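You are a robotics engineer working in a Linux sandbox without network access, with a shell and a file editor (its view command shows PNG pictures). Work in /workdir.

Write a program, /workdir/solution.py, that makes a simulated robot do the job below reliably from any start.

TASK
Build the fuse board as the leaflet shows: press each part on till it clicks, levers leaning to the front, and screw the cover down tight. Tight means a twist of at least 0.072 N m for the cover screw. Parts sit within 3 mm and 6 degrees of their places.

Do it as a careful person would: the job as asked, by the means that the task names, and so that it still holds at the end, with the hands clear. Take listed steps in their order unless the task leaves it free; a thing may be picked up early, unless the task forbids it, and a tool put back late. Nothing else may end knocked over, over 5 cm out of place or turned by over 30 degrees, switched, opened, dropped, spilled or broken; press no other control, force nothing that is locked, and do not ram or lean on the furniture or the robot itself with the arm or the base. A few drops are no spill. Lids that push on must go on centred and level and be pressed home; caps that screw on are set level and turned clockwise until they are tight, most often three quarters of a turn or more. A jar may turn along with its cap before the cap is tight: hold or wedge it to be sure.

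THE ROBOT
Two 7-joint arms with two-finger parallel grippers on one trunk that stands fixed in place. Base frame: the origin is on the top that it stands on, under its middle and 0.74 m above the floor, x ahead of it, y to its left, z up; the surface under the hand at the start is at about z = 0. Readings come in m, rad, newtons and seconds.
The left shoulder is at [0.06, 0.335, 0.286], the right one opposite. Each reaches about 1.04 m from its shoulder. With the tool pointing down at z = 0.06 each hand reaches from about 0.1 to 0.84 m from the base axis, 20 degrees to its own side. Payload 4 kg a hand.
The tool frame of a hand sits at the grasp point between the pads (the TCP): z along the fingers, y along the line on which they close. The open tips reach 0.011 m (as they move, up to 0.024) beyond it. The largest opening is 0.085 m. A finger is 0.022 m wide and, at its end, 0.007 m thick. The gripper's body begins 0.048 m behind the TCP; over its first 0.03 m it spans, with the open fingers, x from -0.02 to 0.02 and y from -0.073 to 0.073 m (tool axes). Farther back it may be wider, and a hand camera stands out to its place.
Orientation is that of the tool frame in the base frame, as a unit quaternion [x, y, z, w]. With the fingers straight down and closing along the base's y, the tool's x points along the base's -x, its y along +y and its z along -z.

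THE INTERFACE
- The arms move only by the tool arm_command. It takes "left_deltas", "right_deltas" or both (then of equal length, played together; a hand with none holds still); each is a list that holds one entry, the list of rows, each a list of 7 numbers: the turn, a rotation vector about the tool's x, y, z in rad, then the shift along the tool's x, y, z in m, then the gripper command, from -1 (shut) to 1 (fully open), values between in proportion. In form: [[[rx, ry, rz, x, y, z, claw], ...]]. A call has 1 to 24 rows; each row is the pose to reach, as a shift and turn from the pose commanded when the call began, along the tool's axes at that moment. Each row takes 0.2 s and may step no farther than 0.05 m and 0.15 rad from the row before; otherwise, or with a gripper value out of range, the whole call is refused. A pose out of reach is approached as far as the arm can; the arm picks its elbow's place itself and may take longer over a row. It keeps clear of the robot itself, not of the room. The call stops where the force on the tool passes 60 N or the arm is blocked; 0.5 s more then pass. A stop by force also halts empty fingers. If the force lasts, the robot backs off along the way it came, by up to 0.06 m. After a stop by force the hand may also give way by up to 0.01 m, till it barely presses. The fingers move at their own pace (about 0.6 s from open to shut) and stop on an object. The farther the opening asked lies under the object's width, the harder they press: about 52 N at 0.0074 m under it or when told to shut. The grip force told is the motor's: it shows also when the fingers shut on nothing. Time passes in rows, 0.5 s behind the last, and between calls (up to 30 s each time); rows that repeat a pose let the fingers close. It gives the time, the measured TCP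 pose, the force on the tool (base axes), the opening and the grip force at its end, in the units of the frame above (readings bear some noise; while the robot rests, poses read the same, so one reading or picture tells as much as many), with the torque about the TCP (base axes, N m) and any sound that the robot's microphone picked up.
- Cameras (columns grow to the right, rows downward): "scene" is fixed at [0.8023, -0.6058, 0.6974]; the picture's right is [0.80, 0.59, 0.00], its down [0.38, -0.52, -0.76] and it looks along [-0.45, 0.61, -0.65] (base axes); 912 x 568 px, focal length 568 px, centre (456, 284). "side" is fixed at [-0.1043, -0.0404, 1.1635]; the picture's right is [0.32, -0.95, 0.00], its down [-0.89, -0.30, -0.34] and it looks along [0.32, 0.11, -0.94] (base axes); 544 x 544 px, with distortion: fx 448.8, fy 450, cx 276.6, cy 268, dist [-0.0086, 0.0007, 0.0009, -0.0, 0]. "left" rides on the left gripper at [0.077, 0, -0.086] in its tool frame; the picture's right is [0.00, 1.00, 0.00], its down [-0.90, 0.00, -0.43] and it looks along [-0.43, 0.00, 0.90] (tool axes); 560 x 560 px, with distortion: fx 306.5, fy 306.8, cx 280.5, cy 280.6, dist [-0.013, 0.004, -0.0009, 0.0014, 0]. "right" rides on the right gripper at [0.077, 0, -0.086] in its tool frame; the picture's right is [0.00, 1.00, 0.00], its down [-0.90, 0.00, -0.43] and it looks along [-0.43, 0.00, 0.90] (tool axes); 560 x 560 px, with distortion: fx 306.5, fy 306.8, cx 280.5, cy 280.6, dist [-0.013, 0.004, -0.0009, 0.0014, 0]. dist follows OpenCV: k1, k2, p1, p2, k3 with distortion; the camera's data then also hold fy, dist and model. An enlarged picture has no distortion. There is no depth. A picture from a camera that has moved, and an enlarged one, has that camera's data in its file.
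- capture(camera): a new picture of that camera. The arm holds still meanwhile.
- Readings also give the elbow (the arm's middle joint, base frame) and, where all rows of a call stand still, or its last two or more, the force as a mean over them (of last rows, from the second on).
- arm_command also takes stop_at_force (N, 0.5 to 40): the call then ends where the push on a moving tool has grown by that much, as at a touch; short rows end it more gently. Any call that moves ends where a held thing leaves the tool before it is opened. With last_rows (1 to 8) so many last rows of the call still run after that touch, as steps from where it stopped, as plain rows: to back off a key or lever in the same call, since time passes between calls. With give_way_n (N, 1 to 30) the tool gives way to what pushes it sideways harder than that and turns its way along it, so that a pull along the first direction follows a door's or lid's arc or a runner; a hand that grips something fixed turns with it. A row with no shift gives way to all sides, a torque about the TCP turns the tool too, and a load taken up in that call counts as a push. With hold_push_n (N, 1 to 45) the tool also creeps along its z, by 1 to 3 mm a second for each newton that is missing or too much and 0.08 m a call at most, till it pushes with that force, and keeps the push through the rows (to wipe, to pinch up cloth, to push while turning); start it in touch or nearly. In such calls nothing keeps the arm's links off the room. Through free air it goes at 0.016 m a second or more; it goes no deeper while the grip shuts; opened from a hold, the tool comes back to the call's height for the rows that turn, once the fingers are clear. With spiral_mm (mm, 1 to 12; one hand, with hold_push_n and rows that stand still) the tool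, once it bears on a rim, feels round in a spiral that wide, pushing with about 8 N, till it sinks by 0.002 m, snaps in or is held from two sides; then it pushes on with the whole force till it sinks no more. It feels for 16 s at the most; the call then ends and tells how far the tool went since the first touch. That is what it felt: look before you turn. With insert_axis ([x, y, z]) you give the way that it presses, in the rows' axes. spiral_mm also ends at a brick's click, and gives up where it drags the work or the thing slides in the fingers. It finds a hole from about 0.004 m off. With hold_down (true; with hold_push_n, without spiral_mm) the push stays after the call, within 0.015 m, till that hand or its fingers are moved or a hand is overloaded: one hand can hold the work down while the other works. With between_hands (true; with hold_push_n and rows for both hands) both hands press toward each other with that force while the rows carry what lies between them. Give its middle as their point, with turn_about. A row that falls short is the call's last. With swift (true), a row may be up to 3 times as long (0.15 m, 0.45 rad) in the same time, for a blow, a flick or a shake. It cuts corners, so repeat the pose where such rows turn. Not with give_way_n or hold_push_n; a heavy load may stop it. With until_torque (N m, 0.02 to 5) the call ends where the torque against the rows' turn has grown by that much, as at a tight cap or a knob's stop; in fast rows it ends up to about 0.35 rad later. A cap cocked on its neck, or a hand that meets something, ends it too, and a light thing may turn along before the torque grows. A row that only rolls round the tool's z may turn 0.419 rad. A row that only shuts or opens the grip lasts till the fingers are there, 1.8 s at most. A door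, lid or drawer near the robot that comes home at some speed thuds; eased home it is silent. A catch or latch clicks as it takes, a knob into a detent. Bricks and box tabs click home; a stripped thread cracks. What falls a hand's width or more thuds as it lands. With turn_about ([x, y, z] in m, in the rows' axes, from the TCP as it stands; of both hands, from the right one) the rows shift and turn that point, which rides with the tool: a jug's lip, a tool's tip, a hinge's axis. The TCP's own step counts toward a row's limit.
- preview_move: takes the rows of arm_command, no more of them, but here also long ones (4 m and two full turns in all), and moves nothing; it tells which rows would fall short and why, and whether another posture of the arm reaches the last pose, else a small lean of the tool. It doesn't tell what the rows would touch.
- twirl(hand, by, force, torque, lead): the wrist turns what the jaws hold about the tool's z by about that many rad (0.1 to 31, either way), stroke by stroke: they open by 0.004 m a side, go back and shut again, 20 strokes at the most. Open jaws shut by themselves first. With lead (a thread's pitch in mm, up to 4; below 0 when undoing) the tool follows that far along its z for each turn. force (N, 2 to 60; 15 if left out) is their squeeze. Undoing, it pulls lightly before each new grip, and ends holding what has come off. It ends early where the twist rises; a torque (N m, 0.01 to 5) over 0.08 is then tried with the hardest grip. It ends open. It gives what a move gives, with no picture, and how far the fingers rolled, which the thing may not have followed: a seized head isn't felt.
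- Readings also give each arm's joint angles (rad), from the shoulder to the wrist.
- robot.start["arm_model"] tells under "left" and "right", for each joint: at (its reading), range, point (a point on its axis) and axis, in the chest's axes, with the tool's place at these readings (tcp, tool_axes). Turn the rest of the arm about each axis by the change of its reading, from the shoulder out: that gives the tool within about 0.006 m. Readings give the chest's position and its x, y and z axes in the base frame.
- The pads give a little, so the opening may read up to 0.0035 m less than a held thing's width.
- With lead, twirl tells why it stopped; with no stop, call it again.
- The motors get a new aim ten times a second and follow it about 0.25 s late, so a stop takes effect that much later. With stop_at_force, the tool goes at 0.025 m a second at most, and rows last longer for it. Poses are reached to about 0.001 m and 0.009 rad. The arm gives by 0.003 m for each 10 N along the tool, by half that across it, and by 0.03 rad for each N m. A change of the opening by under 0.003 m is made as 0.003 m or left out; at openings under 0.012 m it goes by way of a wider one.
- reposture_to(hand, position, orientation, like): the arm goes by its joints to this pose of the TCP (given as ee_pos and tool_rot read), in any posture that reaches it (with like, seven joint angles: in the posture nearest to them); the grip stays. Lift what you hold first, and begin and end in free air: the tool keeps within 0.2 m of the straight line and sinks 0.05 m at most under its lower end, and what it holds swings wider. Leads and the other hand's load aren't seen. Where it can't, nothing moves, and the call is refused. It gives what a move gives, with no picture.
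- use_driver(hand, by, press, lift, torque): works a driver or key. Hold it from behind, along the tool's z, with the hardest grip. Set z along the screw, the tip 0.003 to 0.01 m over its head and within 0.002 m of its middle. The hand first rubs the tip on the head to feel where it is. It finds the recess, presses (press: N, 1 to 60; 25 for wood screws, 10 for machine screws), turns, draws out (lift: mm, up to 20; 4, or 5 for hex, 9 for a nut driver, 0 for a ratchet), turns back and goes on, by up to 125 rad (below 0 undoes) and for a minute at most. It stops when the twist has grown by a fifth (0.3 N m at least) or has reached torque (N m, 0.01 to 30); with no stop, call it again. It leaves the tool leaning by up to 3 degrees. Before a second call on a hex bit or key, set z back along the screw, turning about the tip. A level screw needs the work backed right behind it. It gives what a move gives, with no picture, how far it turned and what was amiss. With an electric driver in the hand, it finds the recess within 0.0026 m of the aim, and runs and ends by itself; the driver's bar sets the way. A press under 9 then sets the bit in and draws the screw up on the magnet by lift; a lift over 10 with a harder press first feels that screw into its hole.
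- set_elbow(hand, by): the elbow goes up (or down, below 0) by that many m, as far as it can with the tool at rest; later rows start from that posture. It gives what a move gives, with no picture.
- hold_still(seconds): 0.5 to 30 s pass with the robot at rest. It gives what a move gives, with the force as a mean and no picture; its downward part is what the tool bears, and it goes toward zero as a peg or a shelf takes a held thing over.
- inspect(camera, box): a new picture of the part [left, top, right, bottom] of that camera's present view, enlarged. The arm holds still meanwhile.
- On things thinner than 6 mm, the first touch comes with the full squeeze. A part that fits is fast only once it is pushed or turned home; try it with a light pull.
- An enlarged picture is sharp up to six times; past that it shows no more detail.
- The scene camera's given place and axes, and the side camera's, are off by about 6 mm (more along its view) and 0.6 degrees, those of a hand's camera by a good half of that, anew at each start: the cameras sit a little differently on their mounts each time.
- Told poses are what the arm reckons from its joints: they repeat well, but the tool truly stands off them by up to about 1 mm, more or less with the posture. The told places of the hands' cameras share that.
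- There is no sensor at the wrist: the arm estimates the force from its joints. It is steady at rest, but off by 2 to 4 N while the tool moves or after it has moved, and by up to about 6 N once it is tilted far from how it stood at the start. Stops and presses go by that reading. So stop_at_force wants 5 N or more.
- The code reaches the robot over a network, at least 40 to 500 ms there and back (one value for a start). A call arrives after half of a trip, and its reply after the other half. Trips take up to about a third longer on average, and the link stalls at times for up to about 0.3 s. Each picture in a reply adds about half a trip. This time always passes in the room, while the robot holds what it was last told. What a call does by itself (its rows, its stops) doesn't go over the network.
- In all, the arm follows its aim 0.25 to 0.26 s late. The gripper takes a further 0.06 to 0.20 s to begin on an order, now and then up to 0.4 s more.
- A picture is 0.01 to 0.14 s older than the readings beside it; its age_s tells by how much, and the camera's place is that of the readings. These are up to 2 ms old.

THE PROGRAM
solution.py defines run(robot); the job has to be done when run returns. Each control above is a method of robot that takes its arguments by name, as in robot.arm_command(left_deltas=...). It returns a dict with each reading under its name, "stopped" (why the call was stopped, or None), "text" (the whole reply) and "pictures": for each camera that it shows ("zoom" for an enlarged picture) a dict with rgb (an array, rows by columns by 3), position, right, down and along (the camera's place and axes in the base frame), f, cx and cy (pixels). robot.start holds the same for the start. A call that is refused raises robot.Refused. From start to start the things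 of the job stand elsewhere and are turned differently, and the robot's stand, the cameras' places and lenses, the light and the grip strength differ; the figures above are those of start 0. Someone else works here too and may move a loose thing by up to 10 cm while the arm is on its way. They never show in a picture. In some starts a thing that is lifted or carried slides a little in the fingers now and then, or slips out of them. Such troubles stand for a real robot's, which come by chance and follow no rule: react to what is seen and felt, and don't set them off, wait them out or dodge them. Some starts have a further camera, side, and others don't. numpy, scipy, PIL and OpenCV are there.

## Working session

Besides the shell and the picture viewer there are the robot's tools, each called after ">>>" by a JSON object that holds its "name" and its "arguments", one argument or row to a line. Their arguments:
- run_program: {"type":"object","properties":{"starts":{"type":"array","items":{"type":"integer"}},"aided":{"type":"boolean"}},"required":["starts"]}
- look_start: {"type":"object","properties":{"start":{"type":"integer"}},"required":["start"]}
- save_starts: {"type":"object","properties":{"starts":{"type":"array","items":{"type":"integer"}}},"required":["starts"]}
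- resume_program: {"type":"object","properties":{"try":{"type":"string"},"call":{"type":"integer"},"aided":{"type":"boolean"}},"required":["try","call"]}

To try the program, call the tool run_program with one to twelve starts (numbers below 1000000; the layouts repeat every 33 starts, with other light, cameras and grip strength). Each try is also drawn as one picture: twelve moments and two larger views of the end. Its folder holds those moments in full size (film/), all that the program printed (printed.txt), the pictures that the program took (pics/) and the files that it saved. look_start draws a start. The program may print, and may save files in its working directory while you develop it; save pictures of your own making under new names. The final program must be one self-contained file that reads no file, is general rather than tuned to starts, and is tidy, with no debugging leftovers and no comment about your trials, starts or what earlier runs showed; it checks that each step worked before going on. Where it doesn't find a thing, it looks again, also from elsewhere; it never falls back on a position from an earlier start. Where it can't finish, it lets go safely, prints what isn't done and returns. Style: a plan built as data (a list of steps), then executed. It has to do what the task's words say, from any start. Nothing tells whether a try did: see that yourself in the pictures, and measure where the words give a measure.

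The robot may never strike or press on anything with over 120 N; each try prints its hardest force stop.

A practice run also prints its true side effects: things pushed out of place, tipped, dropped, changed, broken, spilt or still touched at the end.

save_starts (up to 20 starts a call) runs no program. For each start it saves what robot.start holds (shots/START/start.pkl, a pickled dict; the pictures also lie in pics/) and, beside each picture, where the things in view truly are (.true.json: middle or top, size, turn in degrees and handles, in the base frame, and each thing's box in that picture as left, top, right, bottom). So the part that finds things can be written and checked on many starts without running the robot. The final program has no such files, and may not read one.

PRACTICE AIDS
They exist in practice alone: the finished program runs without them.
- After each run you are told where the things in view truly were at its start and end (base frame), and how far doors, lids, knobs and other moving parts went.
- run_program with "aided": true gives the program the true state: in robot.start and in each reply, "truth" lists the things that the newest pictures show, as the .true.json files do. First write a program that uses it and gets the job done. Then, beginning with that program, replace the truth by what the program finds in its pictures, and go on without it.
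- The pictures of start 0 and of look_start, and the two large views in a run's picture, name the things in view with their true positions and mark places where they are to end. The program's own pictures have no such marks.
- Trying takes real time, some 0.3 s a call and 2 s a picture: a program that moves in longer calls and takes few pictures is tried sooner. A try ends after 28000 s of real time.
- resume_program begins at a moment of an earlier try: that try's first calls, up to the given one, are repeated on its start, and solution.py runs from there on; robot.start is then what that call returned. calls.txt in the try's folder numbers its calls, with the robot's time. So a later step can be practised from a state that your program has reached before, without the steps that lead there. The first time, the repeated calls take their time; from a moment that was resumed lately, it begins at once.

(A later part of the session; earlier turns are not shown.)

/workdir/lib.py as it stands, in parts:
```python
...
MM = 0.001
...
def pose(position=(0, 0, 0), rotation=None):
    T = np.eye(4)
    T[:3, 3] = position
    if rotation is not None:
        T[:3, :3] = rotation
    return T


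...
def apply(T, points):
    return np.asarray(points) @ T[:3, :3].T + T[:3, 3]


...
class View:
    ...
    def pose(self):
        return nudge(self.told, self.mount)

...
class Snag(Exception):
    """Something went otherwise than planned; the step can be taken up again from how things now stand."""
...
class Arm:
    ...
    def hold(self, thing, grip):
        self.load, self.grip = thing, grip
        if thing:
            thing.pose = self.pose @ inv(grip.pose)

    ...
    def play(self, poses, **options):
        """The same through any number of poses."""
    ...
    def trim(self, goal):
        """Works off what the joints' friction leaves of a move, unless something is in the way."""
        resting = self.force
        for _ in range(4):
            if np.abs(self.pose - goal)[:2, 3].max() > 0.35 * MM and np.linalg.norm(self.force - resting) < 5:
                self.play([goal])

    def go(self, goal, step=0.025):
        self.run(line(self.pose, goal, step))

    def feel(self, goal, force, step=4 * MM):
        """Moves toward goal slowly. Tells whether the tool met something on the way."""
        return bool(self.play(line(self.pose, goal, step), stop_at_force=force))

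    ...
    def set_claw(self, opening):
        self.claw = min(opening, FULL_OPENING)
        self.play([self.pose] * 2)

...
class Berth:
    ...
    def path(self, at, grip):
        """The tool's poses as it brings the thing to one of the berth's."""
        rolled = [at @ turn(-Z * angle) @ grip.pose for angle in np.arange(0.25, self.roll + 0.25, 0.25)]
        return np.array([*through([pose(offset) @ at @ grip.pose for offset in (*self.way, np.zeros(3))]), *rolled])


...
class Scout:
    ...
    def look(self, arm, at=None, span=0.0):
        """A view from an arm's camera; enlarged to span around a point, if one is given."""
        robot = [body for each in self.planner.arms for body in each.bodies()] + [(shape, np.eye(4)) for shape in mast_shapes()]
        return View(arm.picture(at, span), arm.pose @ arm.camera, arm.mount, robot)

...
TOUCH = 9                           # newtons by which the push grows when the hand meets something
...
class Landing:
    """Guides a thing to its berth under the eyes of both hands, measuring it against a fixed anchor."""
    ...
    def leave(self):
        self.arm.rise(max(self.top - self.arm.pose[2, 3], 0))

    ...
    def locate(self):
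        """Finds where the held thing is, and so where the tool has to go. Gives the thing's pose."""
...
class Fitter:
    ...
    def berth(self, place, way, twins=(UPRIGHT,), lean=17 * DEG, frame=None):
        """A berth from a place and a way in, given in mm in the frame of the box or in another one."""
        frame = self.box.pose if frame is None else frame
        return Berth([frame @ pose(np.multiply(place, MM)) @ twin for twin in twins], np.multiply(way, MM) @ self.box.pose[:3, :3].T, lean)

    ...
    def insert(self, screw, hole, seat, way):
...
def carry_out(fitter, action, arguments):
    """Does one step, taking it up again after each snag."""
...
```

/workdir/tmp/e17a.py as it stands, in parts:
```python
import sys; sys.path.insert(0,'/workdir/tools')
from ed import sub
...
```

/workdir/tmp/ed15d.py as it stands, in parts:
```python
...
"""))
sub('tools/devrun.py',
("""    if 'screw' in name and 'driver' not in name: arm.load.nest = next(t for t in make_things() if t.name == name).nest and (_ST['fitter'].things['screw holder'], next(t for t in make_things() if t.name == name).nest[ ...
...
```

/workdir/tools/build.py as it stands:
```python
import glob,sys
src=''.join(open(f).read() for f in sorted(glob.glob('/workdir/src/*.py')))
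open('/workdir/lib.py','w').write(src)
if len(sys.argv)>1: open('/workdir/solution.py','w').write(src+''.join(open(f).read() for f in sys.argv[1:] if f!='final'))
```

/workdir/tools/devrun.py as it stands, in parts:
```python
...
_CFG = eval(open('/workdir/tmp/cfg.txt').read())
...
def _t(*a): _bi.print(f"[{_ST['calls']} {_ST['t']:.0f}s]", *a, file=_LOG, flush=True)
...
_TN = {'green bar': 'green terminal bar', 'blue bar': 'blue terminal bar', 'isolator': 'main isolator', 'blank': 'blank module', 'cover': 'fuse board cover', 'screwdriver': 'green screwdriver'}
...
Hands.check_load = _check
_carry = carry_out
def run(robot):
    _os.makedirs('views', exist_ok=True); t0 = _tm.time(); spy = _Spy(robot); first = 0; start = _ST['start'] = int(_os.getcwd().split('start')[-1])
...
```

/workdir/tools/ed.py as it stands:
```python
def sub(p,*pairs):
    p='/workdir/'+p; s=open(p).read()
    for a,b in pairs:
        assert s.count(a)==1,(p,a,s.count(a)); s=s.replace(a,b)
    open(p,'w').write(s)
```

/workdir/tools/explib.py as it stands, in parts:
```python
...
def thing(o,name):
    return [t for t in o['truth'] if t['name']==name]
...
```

```bash
cd /workdir; sed -n '/STEP 13/,/STEP 15/p' runs/060_start427/trace.txt | cut -c1-200 | grep -v "look " | tail -n +18 | head -90; for s in 426 430; do echo; grep -B12 -A16 "fingers shut to" runs/060_start$s/trace.txt | cut -c1-170; done
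```

```text
[768 1467s]   in hand 0.6s cover support 0.73 [ 0.7 -0.  -0.8] [-0.1  0.2 -0.1]
[769 1467s]   gauge 0.73 [-0.6 -0.4 61.2] [-0.2 -0.2  0.1] anch [-0.8 -0.   0. ] [-0.2  0.9  0.4] true [ 0.2 -0.6 62. ]
[770 1470s]   l mv 1  [255.3 232.7 163.9] F [ 0.6 -0.7 -3.4] op 55.7 g 52.9
[771 1471s]   l mv 1  [255.6 231.2 163.3] F [ 0.2 -0.1 -3.6] op 55.7 g 52.6
[772 1472s]   l mv 1  [255.8 231.6 164.2] F [ 0.3 -1.1 -4.1] op 55.7 g 52.5
[773 1473s]   l mv 1  [255.6 232.  163.6] F [ 0.2 -1.  -4. ] op 55.7 g 52.1
[774 1475s]   l mv 6 {'stop_at_force': 9} [254.8 232.5 140.4] F [-0.5 -0.9 -2.2] op 55.7 g 52.8
[775 1475s]   in hand 0.7s cover support 0.73 [ 0.7  0.  -0.8] [-0.1  0.1 -0.1]
[776 1475s]   gauge 0.69 [-0.  -0.6 38.2] [ 0.3 -0.5 -0.3] anch [-0.4 -0.3  0.1] [-0.2  0.7  0.6] true [ 0.2 -0.6 39. ]
[777 1479s]   l mv 1  [256.1 231.5 139.6] F [-0.1  0.5 -3.2] op 55.7 g 52.6
[778 1479s]   in hand 0.7s cover support 0.75 [ 0.7  0.  -0.8] [-0.1  0.1 -0.1]
[779 1479s]   gauge 0.75 [-0.   0.4 38.1] [0.1 0.3 0.2] anch [-1.  -0.4 -0. ] [-0.2  0.7  0.4] true [ 0.2  0.4 39. ]
[780 1482s]   l mv 1  [255.9 232.2 139.7] F [-0.3  0.  -3.1] op 55.7 g 52.0
[781 1482s]   in hand 0.7s cover support 0.74 [ 0.7  0.  -0.7] [-0.1  0.1 -0.1]
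[782 1482s]   gauge 0.72 [ 0.5  0.3 39.1] [-0.4 -0.1  0.2] anch [-1.3  0.6 -0.1] [-0.3  0.7  0.6] true [ 0.2  0.4 39. ]
[783 1486s]   l mv 1  [254.9 232.  138.7] F [ 1.3 -0.4 -2.4] op 55.7 g 52.2
[784 1487s]   l mv 1  [255.4 233.  138.5] F [ 1.7 -1.3 -2.8] op 55.7 g 52.3
[785 1488s]   l mv 1  [254.5 232.6 138.3] F [ 1.8 -1.4 -2.8] op 55.7 g 52.3
[786 1489s]   l mv 1  [255.6 232.4 138.8] F [ 2.2 -1.5 -2.6] op 55.7 g 52.3
[787 1490s]   l mv 1  [255.6 232.4 138.8] F [ 2.2 -1.5 -2.6] op 55.7 g 52.1
[788 1496s]   l mv 24 {'stop_at_force': 9} [255.5 232.5 104.4] F [1.4 0.6 2.6] op 55.7 g 52.6
[789 1497s]   l mv 5 {'stop_at_force': 9} [255.7 232.1 104. ] F [ 0.4 -1.5 -2.4] op 55.7 g 52.6 stopped in row 3 (left hand): the force on the tool changed by as much as was asked; the commanded pose 
[789 1497s] ## touched 3.5
[790 1498s]   l mv 2  [255.8 232.1 104.2] F [ 0.2 -0.5  1.2] op 63.3 g 0.0
[791 1500s]   l mv 4  [255.4 232.  164.4] F [ 0.4 -1.4  0.9] op 63.3 g 0.1
[793 1500s] ## seat [0. 0. 0.] [0. 0. 0.] true [0.2 0.4 0. ]
[793 1500s] ## STEP 14 set a screw in the left hole
[794 1513s]   l mv 11  [525.4 389.7 436.1] F [ 1.1 -0.9  2.3] op 63.3 g 0.1 q [-0.4  0.1 -0.3  1.4  0.   1.2  0.4]
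[795 1515s]   l mv 5  [623.2 447.6 535.6] F [-0.6 -0.7  0.1] op 63.3 g 0.0
[796 1518s]   r mv 10  [179.1 441.6 106.6] F [3.2 2.  0. ] op 21.6 g 0.1 q [ 1.3  1.   0.   1.  -0.4  0.7  0.8]
[796 1518s]   approach 1.1s ('right', 9, 0.36, 30)
[798 1518s]   sight first screw 0.78
[799 1520s]   r mv 1  [177.  442.  105.7] F [4.  1.4 1.1] op 21.6 g 0.0
[800 1524s]   r mv 15 {'stop_at_force': 9} [175.3 441.1  45.6] F [0.9 0.5 1. ] op 21.6 g 0.0
[801 1525s]   r mv 2  [175.2 440.9  47. ] F [ 3.1 -0.3  1.2] op 8.7 g 52.8
[802 1527s]   r mv 5  [175.6 441.3 102.2] F [3.7 1.  0.3] op 0.0 g 42.4 stopped in row 5 (right hand): the held thing left the tool; the commanded pose is now the measured one
[802 1527s] ##   the first screw wasn't lifted: stopped in row 5 (right hand): the held thing left the tool; the commanded pose is now the measured one
[803 1528s]   l mv 2  [623.1 447.7 535.5] F [-0.7 -0.5  0.2] op 63.3 g 0.1
[804 1529s]   r mv 2  [175.5 441.2 102.3] F [1.5 3.4 1.6] op 0.0 g 41.9
[805 1531s]   r mv 2  [175.5 441.2 102.2] F [1.7 3.3 1.5] op 85.1 g 0.1
[806 1534s]   r mv 12  [365.3 359.7 465. ] F [ 4.1  1.9 -1. ] op 85.1 g 0.1 q [ 1.   0.7  0.1  0.6 -0.4  1.2  0.6]
[807 1538s]   r mv 10  [558.7 141.5 759.7] F [ 2.2  0.8 -0.9] op 85.1 g 0.0 q [ 0.7  0.4  0.2  0.6 -0.6  1.   0.5]
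[808 1543s]   r mv 21  [ 649.  -285.3  758.9] F [ 2.6  0.7 -1.1] op 85.1 g 0.1 q [ 0.3  0.1  0.4  0.8 -0.3  1.1  0.1]
[809 1546s]   r mv 8  [ 622.8 -448.2  535.7] F [1.4 0.7 1.5] op 85.1 g 0.1 q [ 0.2  0.3  0.6  1.  -0.2  1.3  0.1]
[810 1549s]   l mv 11  [298.5 481.3 251.3] F [ 0.9 -1.1  3.1] op 63.3 g 0.0 q [-0.8  0.2 -0.1  1.9 -0.1  1.3  0.7]
[811 1551s]   l mv 5  [181.9 494.9 147.6] F [ 1.  -0.3  1.8] op 63.3 g 0.0
[812 1551s]   centre [ 0.6 -0.3  0. ] 0.41
[813 1555s]   l mv 11  [191.  505.6 141.2] F [ 1.  -0.1  3.4] op 63.3 g 0.0 q [-0.8  0.6  0.3  1.9 -0.2  1.4 -0.1]
[814 1558s]   l mv 11  [199.5 517.1 135. ] F [ 1.4 -1.4  3.6] op 63.3 g 0.1 q [-0.8  0.6  0.7  2.1 -0.5  1.3 -1. ]
[815 1560s]   l mv 3  [200.9 519.4 133.4] F [0.7 0.3 2.5] op 63.3 g 0.0
[816 1560s]   centre [2.1 2.1 0. ] 0.42
[817 1563s]   l mv 11  [188.8 468.8 132.2] F [ 1.7 -0.4  2.8] op 63.3 g 0.1 q [-0.7  0.5  0.4  2.1 -0.3  1.2 -0.4]
[818 1566s]   l mv 11  [187.7 463.3 132.4] F [ 0.  -0.4  2.4] op 63.3 g 0.0 q [-0.6  0.5  0.1  2.1  0.1  1.2  0.4]
[819 1569s]   l mv 11  [227.2 473.7 133.1] F [ 0.4 -0.1  1. ] op 63.3 g 0.0 q [-0.6  0.5 -0.3  2.1  0.4  1.1  1.3]
[820 1571s]   l mv 4  [246.3 473.7 133.3] F [0.2 0.4 1.4] op 63.3 g 0.0
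[821 1571s]   centre [2.3 2.  0. ] 0.40
[822 1574s]   l mv 12  [281.1 367.5 206.5] F [0.8 0.2 3.1] op 63.3 g 0.1 q [-0.2  0.3 -0.2  2.   0.1  1.3  0.1]
[823 1576s]   l mv 2  [284.9 357.6 212.8] F [ 0.3 -0.8  1.6] op 63.3 g 0.0
[824 1576s]   centre [-1.6 -1.2  0. ] 0.29
[825 1579s]   l mv 11  [288.3 391.4 202.7] F [ 0.9 -1.3  1.9] op 63.3 g 0.0 q [-0.4  0.5  0.2  1.9 -0.3  1.5 -0.7]
[826 1582s]   l mv 11  [291.8 423.2 193.3] F [-0.1 -1.3  2.5] op 63.3 g 0.0 q [-0.4  0.4  0.6  2.1 -0.6  1.3 -1.5]
[827 1584s]   l mv 3  [291.  429.7 191.6] F [ 0.7 -0.9  2.7] op 63.3 g 0.1
[828 1584s]   centre [ 0.3 -0.9  0. ] 0.25
[829 1587s]   l mv 11  [261.2 370.5 192.5] F [-0.8 -0.6  1.5] op 63.3 g 0.1 q [-0.2  0.3  0.4  2.1 -0.3  1.3 -1. ]
[830 1590s]   l mv 11  [261.1 358.  201.8] F [ 0.  -1.4  1.5] op 63.3 g 0.1 q [-0.1  0.3  0.   2.   0.   1.3 -0.2]
[831 1592s]   l mv 7  [281.9 348.9 211.9] F [ 0.7 -0.4  1.2] op 63.3 g 0.0 q [ 0.   0.3 -0.1  2.   0.2  1.3  0.2]
[832 1592s]   centre [-1.8  1.4  0. ] 0.32
[833 1596s]   l mv 11  [268.4 389.5 213.8] F [ 0.7 -1.4  1.3] op 63.3 g 0.1 q [ 0.   0.2  0.1  2.1  0.1  1.2 -0.8]
[834 1599s]   l mv 11  [251.7 426.2 215.8] F [ 0.9 -0.8  1.8] op 63.3 g 0.0 q [-0.   0.1  0.3  2.2  0.1  1.1 -2. ]
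[835 1601s]   l mv 8  [238.8 447.9 216. ] F [ 2.1 -1.7  1.7] op 63.3 g 0.0 q [-0.1 -0.   0.4  2.2  0.1  1.1 -2.7]
[836 1601s]   find 2.6s first screw:0.62@[181.5 449.2  18.6]
[838 1608s]   l mv 12  [217.1 446.8 169. ] F [ 0.1 -1.6  3.2] op 63.3 g 0.0 q [-0.4  0.2  0.4  2.2 -0.1  1.1 -0.8]
[839 1610s]   l mv 6  [207.  446.9 149.6] F [ 2.1 -1.   2.3] op 63.3 g 0.2
[840 1610s]   find 2.0s first screw:0.44@[183.1 450.1  18.6]
[841 1621s]   l mv 4  [179.4 496.3 105.9] F [0.6 0.  2.2] op 22.1 g 0.0
[841 1621s]   approach 0.6s ('left', 9, 0.36, 30)
[843 1621s]   sight second screw 0.86
[844 1623s]   l mv 1  [180.  497.4 106. ] F [0.1 0.4 1.7] op 22.1 g 0.0
[845 1627s]   l mv 16 {'stop_at_force': 9} [180.6 496.7  45.8] F [0.2 0.2 2.5] op 22.1 g 0.0
[846 1629s]   l mv 2  [180.7 496.9  46. ] F [0.3 0.1 2.7] op 8.7 g 53.0
[847 1630s]   l mv 5  [180.8 496.5 106.6] F [1.  0.4 1.5] op 8.7 g 53.1
[849 1633s]   l mv 5  [270.8 362.9 147.6] F [-0.1  0.8  1.1] op 8.7 g 52.5
[851 1633s]   centre [2.6 1.7 0. ] 0.89
[852 1635s]   l mv 2  [272.5 364.5 119.5] F [1.9 0.8 3.6] op 8.7 g 52.8
[853 1640s]   l mv 2 {'hold_push_n': 8, 'spiral_mm': 6, 'insert_axis': [0.5029796710667043, 0.0017232314387782832, 0.8642965237504073]} [272.1 363.8 104.5] F [1.4 0.6 3.3] op 8.7 g 52.7 Tz 0.07 the le
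[854 1641s]   l mv 2  [272.1 363.7 104.5] F [1.4 0.1 2.6] op 16.3 g 0.0
[855 1643s]   l mv 4  [272.1 364.4 164.8] F [ 0.9 -0.4  1.4] op 16.3 g 0.0
[856 1643s]   centre [-0.2  0.   0. ] 0.66
[856 1643s] ## STEP 15 set a screw in the right hole

[638 1044s]   l mv 15 {'stop_at_force': 9} [ 81.9 469.9  37.7] F [1.2 0.7 1.9] op 19.5 g 0.1
[639 1046s]   l mv 2  [ 81.8 469.8  37.8] F [-0.5  2.3  1.8] op 0.0 g 36.1
[640 1047s]   l mv 2  [ 81.8 469.8  37.8] F [-0.5  2.4  1.8] op 20.0 g 0.1
[641 1048s]   l mv 3  [ 82.5 470.4  97.6] F [ 0.7  1.9 -1.6] op 20.0 g 0.0
[642 1052s]   l mv 12  [113.1 489.3 213. ] F [ 1.1  1.6 -0.8] op 20.0 g 0.0 q [-0.7 -0.1  0.6  2.3 -0.   1.1 -1.7]
[643 1053s]   l mv 7  [127.6 496.3 272.4] F [-0.4  0.5  0.2] op 20.0 g 0.1 q [-0.8 -0.2  0.2  2.1  0.1  1.3 -2.7]
[644 1053s]   look left 140
[644 1053s]   find 0.3s busbar:0.86@[ 79.  558.8   9.5]
[645 1057s]   l mv 12  [117.3 605.9 187.8] F [0.2 1.1 1.5] op 20.0 g 0.1 q [-1.1  0.5  0.4  1.8 -0.1  1.4 -0.7]
[646 1058s]   l mv 2  [116.  613.6 180.2] F [1.1 1.2 0.5] op 20.0 g 0.0
[647 1058s]   look left 141
[647 1058s]   find 0.6s busbar:0.78@[ 78.7 559.4   9.5]
[647 1058s] ##   the fingers shut to 0 mm at the busbar
[648 1060s]   l mv 2  [115.9 613.5 180.3] F [1.1 1.2 0.4] op 20.0 g 0.1
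[649 1060s]   r mv 2  [ 622.7 -447.7  535.9] F [-0.8  1.7 -0.2] op 52.7 g 0.0
[650 1063s]   l mv 6  [ 88.8 563.   97.2] F [ 1.1  1.2 -0.4] op 20.0 g 0.0
[650 1063s]   approach 0.4s ('left', 10, 0.09, 15)
[651 1063s]   look left 142
[651 1063s]   find 0.3s busbar:0.72@[ 78.  559.5   9.5]
[652 1064s]   l mv 1  [ 87.3 563.9  97.1] F [0.8 0.2 1.6] op 20.0 g 0.1
[653 1068s]   l mv 15 {'stop_at_force': 9} [ 87.9 562.7  37.1] F [-0.1  1.3 -0.1] op 20.0 g 0.1
[654 1069s]   l mv 2  [ 87.9 562.6  37.1] F [-0.2  2.   0. ] op 10.0 g 44.4
[655 1071s]   l mv 5  [ 88.1 562.7  97.1] F [ 0.7  0.3 -1.2] op 10.0 g 44.8
[656 1071s]   look left 143
[656 1071s]   in hand 0.2s busbar support 0.64 [-0.   0.5 -0.2] [-0.5  0.3 -0.1]
[657 1076s]   l mv 15  [399.  271.1 168.9] F [0.1 2.5 0.2] op 10.0 g 44.6 q [-0.2  0.5 -0.4  1.8  0.1  1.1 -0.4]
[658 1079s]   l mv 11  [287.1   9.2  96.4] F [-0.4  1.4  0.5] op 10.0 g 44.6 q [ 0.5  0.7 -0.6  1.7  0.3  1.  -0.7]
[659 1079s]   look left 144
[659 1079s]   in hand 0.2s busbar support 0.63 [-1.3  0.4 -3.2] [-0.3  1.1  0.2]

[118 274s]   r mv 8  [443.3 -10.5 147.6] F [1.8 1.2 1.1] op 45.6 g 0.0 q [ 0.2  0.7  0.   1.9 -1.3  1.  -2.6]
[119 276s]   r mv 11  [ 541.1 -108.7  239.2] F [0.2 0.9 0.2] op 45.6 g 0.1 q [ 0.1  0.5  0.   1.6 -0.8  1.1 -1.7]
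[120 280s]   r mv 11  [ 625.2 -293.3  380.7] F [0.4 0.7 0.2] op 45.6 g 0.0 q [-0.1  0.4  0.   1.2 -0.3  1.2 -0.7]
[121 282s]   r mv 8  [ 622.4 -447.9  535.5] F [-0.2  2.1 -1.1] op 45.6 g 0.0 q [-0.2  0.3  0.   1.  -0.   1.3  0. ]
[122 285s]   l mv 11  [408.2 247.  397.3] F [-0.5  0.9  1. ] op 15.6 g 0.1 q [ 0.1 -0.1  0.1  1.8 -0.3  1.2  1.3]
[123 288s]   l mv 12  [197.2  45.8 258.7] F [-0.2  0.4  1.8] op 15.6 g 0.1 q [ 0.6  0.1 -0.4  1.9 -0.1  1.1  1.7]
[124 288s]   look left 26
[124 288s]   find 0.3s blue bar:0.52@[114.3 100.3   8. ]
[125 292s]   l mv 12  [161.3  81.7 179.2] F [0.1 0.2 1.8] op 15.6 g 0.0 q [ 0.9  0.4 -0.2  1.9 -0.1  1.2  0.2]
[126 293s]   l mv 2  [158.2  85.3 174.3] F [0.2 0.5 3.5] op 15.6 g 0.0
[127 293s]   look left 27
[127 293s]   find 0.6s blue bar:0.57@[115.4  99.6   8. ]
[127 293s] ##   the fingers shut to 0 mm at the blue bar
[128 295s]   l mv 2  [158.3  85.2 174.3] F [0.2 0.4 3.5] op 15.6 g 0.0
[129 296s]   r mv 2  [ 622.5 -447.6  535.7] F [ 0.4  2.3 -1.1] op 45.6 g 0.0
[130 300s]   l mv 11  [458.  321.2 407.9] F [ 0.1 -0.7  0. ] op 15.6 g 0.0 q [0.3 0.  0.3 1.5 0.  1.4 0.2]
[131 302s]   l mv 7  [622.6 449.  536.1] F [ 0.4 -0.5 -1.3] op 15.6 g 0.0 q [ 0.1  0.3  0.5  1.  -0.2  1.3  0.1]
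[132 305s]   r mv 11  [ 372.1 -159.7  299.2] F [ 0.8  0.8 -0.4] op 45.6 g 0.0 q [ 0.3 -0.  -0.4  1.9  0.2  1.  -0.8]
[133 308s]   r mv 11  [142.7 102.5  86.5] F [-1.2  1.1 -0.7] op 45.6 g 0.0 q [ 1.   0.7 -0.5  1.8  0.5  0.8 -1.7]
[133 308s]   approach 0.2s ('right', 25, 0.0, 0)
[134 308s]   look right 28
[134 308s]   find 0.3s blue bar:0.80@[116.1  99.7   8. ]
[135 309s]   r mv 1  [144.6 102.2  87. ] F [-1.3  0.7 -0.9] op 45.6 g 0.0
[136 313s]   r mv 16 {'stop_at_force': 9} [143.6 102.4  26.4] F [-1.2  0.5 -1. ] op 45.6 g 0.1
[137 314s]   r mv 2  [143.6 102.4  26.7] F [-1.2  0.4 -0.9] op 24.8 g 56.6
[138 316s]   r mv 5  [143.2 102.9  86.7] F [-0.2  0.9 -0.5] op 24.8 g 56.4
[139 316s]   look right 29
[139 316s]   in hand 0.2s blue bar support 0.68 [-0.1  0.4  1.3] [-0.2  0.8  0.3]
[140 320s]   r mv 11  [253.8 -45.1 165.8] F [0.1 0.  0.4] op 24.8 g 56.7 q [-0.1  0.6 -0.8  2.  -0.3  0.9 -1.6]
```

```bash
cd /workdir && cat src/f_arm.py src/c_shapes.py; grep -h "touched" runs/0{52,59,60}_start*/trace.txt | grep "##" | awk '{print $5}' | sort -n | tr '\n' ' '
```

```text
# ---------------------------------------------------------------- one arm of the robot

ROW_SHIFT, ROW_TURN = 0.042, 0.13
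CALL_SHIFT, CALL_TURN = 0.45, 1.5   # beyond these, the rows of one call get too inexact
PARKED = np.array([12 * DEG, 0.25, 0, 1.0, 0, 1.3, 0])
PADDING = 12                        # mm round an arm's links, out of which the robot keeps its other arm
GIVE = 0.3 * MM                     # how far the arm gives for each newton


class Snag(Exception):
    """Something went otherwise than planned; the step can be taken up again from how things now stand."""


class Stuck(Exception):
    """The job can't be finished."""


class Arm:
    def __init__(self, robot, side):
        self.robot, self.side = robot, side
        start = robot.start
        self.chain = Chain(start["arm_model"][side], pose(start["chest position"], np.array(start["chest axes"]).T))
        self.shapes = {padding: link_shapes(self.chain, padding) for padding in (0, PADDING)}
        self.outward = np.sign(self.chain.shoulder[1])
        self.parked = PARKED * self.chain.signs * np.where(np.arange(7) == 0, self.outward, 1)
        self.mount = np.zeros(6)
        self.load = self.grip = None
        self.errand, self.shunned = None, []    # where it was last sent; and (pose, cost) where that went wrong
        self.claw, self.heard = FULL_OPENING, ""
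        self.read(start)
        self.lens = start["pictures"][side]
        axes = np.column_stack([self.lens[name] for name in ("right", "down", "along")])
        self.camera = inv(self.pose) @ pose(self.lens["position"], Rotation.from_matrix(axes).as_matrix())

    def read(self, reply):
        self.pose = pose(reply[self.side + "_ee_pos"], Rotation.from_quat(reply[self.side + "_tool_rot"]).as_matrix())
        self.q = np.array(reply[self.side + "_joint angles"])
        self.force, self.torque = np.array(reply[self.side + "_ft_force"]), np.array(reply[self.side + "_wrist_torque"])
        self.opening, self.squeeze = reply[self.side + "_opening"] / MM, reply[self.side + "_gripper_force"]
        self.heard += str(reply.get("heard") or "")
        if self.load:
            self.load.pose = self.pose @ inv(self.grip.pose)
        return reply

    def call(self, control, **arguments):
        try:
            return self.read(getattr(self.robot, control)(**arguments))
        except self.robot.Refused as refusal:
            raise Snag(f"{control} was refused: {refusal}") from refusal

    def hold(self, thing, grip):
        self.load, self.grip = thing, grip
        if thing:
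            thing.pose = self.pose @ inv(grip.pose)

    @property
    def pads(self):
        """The tool's frame, moved to where the pads hold."""
        return self.pose @ shift(z=(fingertip(self.grip.width) - 8) * MM)

    def grips(self, grip):
        """Whether the fingers press on something that is as wide as a grip."""
        return self.squeeze > 8 and -4.5 < self.opening - grip.width < 3

    def links(self, q, padding=0):
        """The arm's links as bodies, for one posture or for many."""
        frames = self.chain.links(q)
        return list(zip(self.shapes[padding], (np.eye(4), *(frames[..., joint, :, :] for joint in (1, 3, 5)))))

    def bodies(self, padding=0):
        return [(gripper_shape(round(np.clip(self.opening, 0, FULL_OPENING))), self.pose), *self.links(self.q, padding)]

    def step(self, steps, **options):
        """One call, with a row for each step from the present aim. Tells why it was stopped on the way, if it was."""
        rows = np.array([[*rotvec(step), *step[:3, 3], 2 * self.claw / FULL_OPENING - 1] for step in steps])
        return self.call("arm_command", **{self.side + "_deltas": [rows.tolist()]}, **options)["stopped"]

    def play(self, poses, **options):
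        """The same through any number of poses."""
        stopped, poses = None, list(poses)
        while poses and not stopped:
            poses[:1] = line(self.pose, poses[0], ROW_SHIFT + 3 * MM, ROW_TURN + 0.008)
            near = list(itertools.takewhile(lambda T: np.all(np.less(gap(self.pose, T), (CALL_SHIFT, CALL_TURN))), poses[:24]))
            stopped = self.step(inv(self.pose) @ np.array(near), **options)
            if not stopped and np.any(np.greater(gap(self.pose, near[-1]), (0.02, 0.1))):
                stopped = "it fell short"
            poses = poses[len(near):]
        return stopped

    def run(self, poses):
        """A move through free air, which has to arrive."""
        for rows in (poses, poses[-1:]):
            if stopped := self.play(rows):
                raise Snag(f"the {self.side} arm was stopped: {stopped}")
            if np.all(np.less(gap(self.pose, poses[-1]), (4 * MM, 0.04))):
                return
        raise Snag(f"the {self.side} arm fell short")

    def trim(self, goal):
        """Works off what the joints' friction leaves of a move, unless something is in the way."""
        resting = self.force
        for _ in range(4):
            if np.abs(self.pose - goal)[:2, 3].max() > 0.35 * MM and np.linalg.norm(self.force - resting) < 5:
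                self.play([goal])

    def go(self, goal, step=0.025):
        self.run(line(self.pose, goal, step))

    def feel(self, goal, force, step=4 * MM):
        """Moves toward goal slowly. Tells whether the tool met something on the way."""
        return bool(self.play(line(self.pose, goal, step), stop_at_force=force))

    def bear(self, push, resting, place=None):
        """Shifts the aim so that the force on the tool, over what it read at rest, comes nearer to a push straight down on a place."""
        stray = 0 if place is None else (self.pose[:3, 3] - place) * (1, 1, 0)
        self.play([pose((self.force - resting - push * Z) * GIVE - 0.7 * stray) @ self.pose])

    def ease(self, resting):
        """Lets a downward push go, without leaving the place."""
        for _ in range(6):
            if self.force[2] - resting[2] > 4:
                self.bear(0, resting)

    def seek(self, force, width):
        """Presses straight down, and feels round in a spiral where it doesn't sink."""
        self.play([self.pose] * 2, hold_push_n=force, spiral_mm=width, insert_axis=(-self.pose[2, :3]).tolist())

    def roll(self, angle, **options):
        """Turns the load clockwise about its own z, as seen from above."""
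        angles = np.linspace(0, angle, math.ceil(abs(angle) / 0.14) + 1)[1:]
        return self.step([inv(self.grip.pose) @ turn(-Z * each) @ self.grip.pose for each in angles], **options)

    def rise(self, height):
        """Goes straight up, also from where it presses on something."""
        self.play(line(self.pose, raised(self.pose, height), 0.015))

    def set_claw(self, opening):
        self.claw = min(opening, FULL_OPENING)
        self.play([self.pose] * 2)

    def reposture(self, goal, posture):
        self.call("reposture_to", hand=self.side, position=goal[:3, 3].tolist(), like=posture.tolist(),
                  orientation=Rotation.from_matrix(goal[:3, :3]).as_quat().tolist())

    def picture(self, point=None, span=0.0):
        """A new picture of the hand's camera: whole, or enlarged to a span on each side of a point."""
        if point is None:
            return self.robot.capture(camera=self.side)["pictures"][self.side]
        whole = View(self.lens, self.pose @ self.camera, self.mount)
        half = np.clip(span / whole.grain(point), whole.size / 12, whole.size / 2)
        middle = np.clip(whole.project(point), half, whole.size - half)
        return self.robot.inspect(camera=self.side, box=[round(v) for v in (*middle - half, *middle + half)])["pictures"]["zoom"]


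# ---------------------------------------------------------------- the shapes of the things, in mm

PITCH = 18
RAIL_Y = -10
SCREW_X = 123
HOLDER_X, HOLDER_TOP = 22, 15
COVER_TOP = 77                      # when it is on the box
TRAY_X, TRAY_Y = 58, 66
SLOTS = {"dark": (-90, 1), "green": (-72, 1), "yellow": (-54, 1), "grey": (-36, 1), "blue": (-18, 1),
         "purple": (0, 1), "black": (27, 2), "orange": (54, 1), "red": (81, 2)}


def box_shape():
    """The open box: x to the right, y to the back, the origin on the bench between the two screw posts."""
    solids = [block("grey", both(140), both(95), (0, 5)), block("", both(105), both(17.4, RAIL_Y), (14, 15))]
    for k, tray in ((-1, "green"), (1, "blue")):
        x = k * TRAY_X
        solids += [block("", both(140), (k * 95, k * 92), (0, 46.3)), block("", (k * 140, k * 137), both(95), (0, 46.3)),
                   hull("dark", block("", (k * 100, k * 107), both(17.4, RAIL_Y), (5, 29)),
                        block("", (k * 101.3, k * 107), both(17.4, RAIL_Y), (5, 31))),
                   block("dark", both(47.7, x), both(11.7, TRAY_Y), (0, 30.5)),
                   block("", both(7, k * SCREW_X), both(7), (0, 56)),
                   rod("brass", k * SCREW_X, 0, 7, (56, 74), 12), rod("", k * SCREW_X, 0, 3.3, (60, 74.05), 8)]
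        for j in (-1, 1):
            solids += [block(tray, both(47.7, x), (TRAY_Y + j * 11.7, TRAY_Y + j * 9), (30.5, 36.3)),
                       block(tray, (x + j * 47.7, x + j * 45), both(11.7, TRAY_Y), (30.5, 36.3)),
                       hull("", block("", (k * 140, k * 128), (j * 95, j * 83), (0, 70.5)),
                            block("", (k * 137, k * 131), (j * 92, j * 86), (0, 74)))]
    solids += [block("dark", both(4.8, x), both(5.8, -62), (0, 51.5)) for x in (-67, 13)]
    solids += [block(colour, both(width * PITCH / 2 - 0.7, x), (33, 51), (0, 5.1)) for colour, (x, width) in SLOTS.items()]
    solids += [block("line", both(0.5, (i - 5.5) * PITCH), (-85, 33), (0, 5.05)) for i in range(12)]
    return Shape(solids)


def module_shape(colour):
    """A module that stands on its feet, its lever leaning to -y."""
    width = SLOTS[colour][1]
    half, body = width * PITCH / 2 - 0.2, "dark" if colour == "dark" else "white"
    solids = [block(body, both(half), both(41), (6, 50)), block(body, both(half), both(22.5), (6, 72))]
    for k in (-1, 1):
        solids.append(hull(body, block("", both(half), (k * 17.8, k * 41), (3, 7)),
                           block("", both(half - 1.2), (k * 20.4, k * 39.9), (0, 3))))
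    for x in (np.arange(width) - (width - 1) / 2) * PITCH:
        solids += [rod("hole", x, -31, 3.9, (40, 50.05), 8), rod("steel", x, 32, 3.1, (40, 50.3), 8)]
    if colour == "orange":
        solids.append(block(colour, both(half - 1.1), (-20.7, 10.9), (70, 74.3)))
    elif colour != "dark":
        solids += [block(colour, both(half - 0.9), (-21.6, 11 if colour != "black" else 1), (70, 72.2)),
                   prism(colour, both(half - 2), [(-12, 72), (1, 72), (-17, 82), (-12, 82)])]
    return Shape(solids)


def bar_shape(colour):
    return Shape([hull(colour, block("", both(44), both(8), (1.2, 16)), block("", both(42.8), both(6.8), (0, 1))),
                  block("brass", both(41), both(4.6), (5, 24)), *(rod("steel", x, 0, 3.1, (20, 24.7), 8) for x in range(-35, 36, 10))])


def busbar_shape():
    solids = [block("cream", both(54), (-14.7, -5), (0, 19))]
    for x in (np.arange(6) - 2.5) * PITCH:
        solids += [block("copper", both(3.5, x), (-6, 14.5), (7.5, 9)), rod("copper", x, 11, 2.3, (0, 8), 6)]
    return Shape(solids)


def cover_shape():
    solids = [block("", both(99.4), (-74, -40), (35, 37.1)),
              ("yellow", np.array([(x, y, z) for x, y in ((-17.7, 42), (17.7, 42), (0, 73)) for z in (35, 37.1)]) * MM)]
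    for k in (-1, 1):
        solids += [block("white", both(144.5), (k * 99.5, RAIL_Y + k * 26), (34, 37)),
                   block("white", (k * 144.5, k * 102.5), both(99.5), (34, 37)),
                   block("white", (k * 144.5, k * 141.5), both(99.5), (0, 37)),
                   block("white", both(144.5), (k * 99.5, k * 96.5), (0, 37)),
                   block("", both(103.6), (RAIL_Y + k * 24.9, RAIL_Y + k * 27.8), (37, 50)),
                   block("", (k * 103.6, k * 101.3), both(27.8, RAIL_Y), (37, 50)),
                   rod("hole", k * SCREW_X, 0, 3.4, (35, 37.05), 12)]
    return Shape(solids)


def screw_shape():
    return Shape([rod("metal", 0, 0, 2.45, (0, 16), 12), rod("metal", 0, 0, (4.4, 4.4, 3.5), (15.5, 18.2, 20), 16)])


def disc_shape(radius):
    return Shape([rod("", 0, 0, radius, (-0.1, 0), 16)])


def holder_shape(screws=()):
    """The wooden block in which the screws wait, with their heads as marks."""
    return Shape([block("timber", both(40), both(18), (0, HOLDER_TOP)), *(rod("steel", x, 0, 4.5, (23, 26), 8) for x in screws)])


def driver_shape():
    """The screwdriver, from its tip up along z."""
    handle = [rod("green", 0, 0, (8.5, 12.9, 12.9), (102, 105.5, 127), 20), rod("dark", 0, 0, (12.9, 16.2, 16.7), (127, 146, 188), 20),
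              rod("green", 0, 0, (16.7, 16.1, 13, 7), (188, 197.5, 202.5, 204.5), 20)]
    return Shape([rod("hole", 0, 0, (0.6, 2.9, 2.9), (0, 3, 13.5), 8), rod("metal", 0, 0, 3, (13.5, 103), 12),
                  *((colour, points * (0.95, 1, 1)) for colour, points in handle)])


def leaflet_shape():
    """The leaning card with its lower edge on the x axis."""
    return Shape([prism("paper", both(210), [(0, 0), (1, 0), (153, 265), (154, 265)])])


def leaflet_bulk():
    """The card together with the stand behind it."""
    return Shape([prism("", both(212), [(-2, 0), (195, 0), (151, 267), (195, 267)])])
-1.7 -1.3 -1.2 -1.0 -1.0 -0.9 -0.9 -0.9 -0.8 -0.8 -0.8 -0.7 -0.7 -0.6 -0.6 -0.6 -0.6 -0.5 -0.3 -0.2 -0.2 -0.2 -0.2 -0.1 -0.1 -0.1 0.4 3.5 
```

```bash
cd /workdir && cat > tmp/e17b.py <<'EOF'
import sys; sys.path.insert(0,'/workdir/tools')
from ed import sub
sub('tools/devrun.py',("_carry = carry_out\n",'''_FALL = {}
class _Fell(Exception): pass
_olddescend = Landing.descend
def _descend(self):
    if not _FALL:
        _FALL.update({'_': 0}, **_CFG.get('fall', {}).get(_ST['start'], {}))
    h = _FALL.pop(self.thing.name, None)
    if h is None: return _olddescend(self)
    arm, way, name = self.arm, self.berth.way, self.thing.name
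    self.locate(); arm.go(pose(way[0]) @ self.tool); arm.trim(pose(way[0]) @ self.tool)
    off = np.array([np.interp(h * MM, [0, *way[::-1, 2]], [0, *way[::-1, k]]) for k in range(3)])
    for o in [*(w for w in way[1:] if w[2] > h * MM), off]: arm.feel(pose(o) @ self.tool, TOUCH)
    arm.heard = ''; arm.set_claw(arm.opening + 3.5); arm.play([arm.pose] * 2); arm.set_claw(0); self.leave()
    for a in (arm, self.helper):
        if a: self.scout.look(a)
    B = self.scout.box.pose[:3, :3]; tr = _ST['truth'].get(_TN.get(name, name))
    _t('## FELL', name, h, 'op %.1f' % arm.opening, repr(arm.heard), 'view', len(_VIEWS) - 1, *([(tr['centre'] - apply(self.target, self.thing.shape.middle)) @ B * 1000, {k: v for k, v in tr.items() if 'turn' in k or 'size' in k}] if tr else []))
    if _CFG.get('recover'): raise Snag(f'INJECTED fall of {name}')
    arm.hold(None, None); arm.set_claw(40); self.thing.pose, self.thing.loose, self.thing.seen = self.target, False, None
    raise _Fell()
Landing.descend = _descend
def _carry(*a):
    with suppress(_Fell): carry_out(*a)
'''))
EOF
python tmp/e17b.py && python - <<'EOF'
H={0:(60,40,92,92,50),1:(45,25,70,70,35),2:(30,15,50,50,25),3:(52,20,35,35,42),4:(36,12,80,60,15),5:(60,28,60,80,30),6:(22,48,42,42,50),7:(18,56,28,28,20)}
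fall={k:dict(zip(('green bar','blue bar','isolator','blue breaker','busbar'),v)) for k,v in H.items()}
open('/workdir/tmp/cfg.txt','w').write(repr(dict(steps=[0,1,2,3,6,7,12],until=13,fall=fall,maxcalls=700)))
EOF
python tools/build.py tools/devrun.py; cat tmp/cfg.txt | cut -c1-200
```

```text
{'steps': [0, 1, 2, 3, 6, 7, 12], 'until': 13, 'fall': {0: {'green bar': 60, 'blue bar': 40, 'isolator': 92, 'blue breaker': 92, 'busbar': 50}, 1: {'green bar': 45, 'blue bar': 25, 'isolator': 70, 'bl
```

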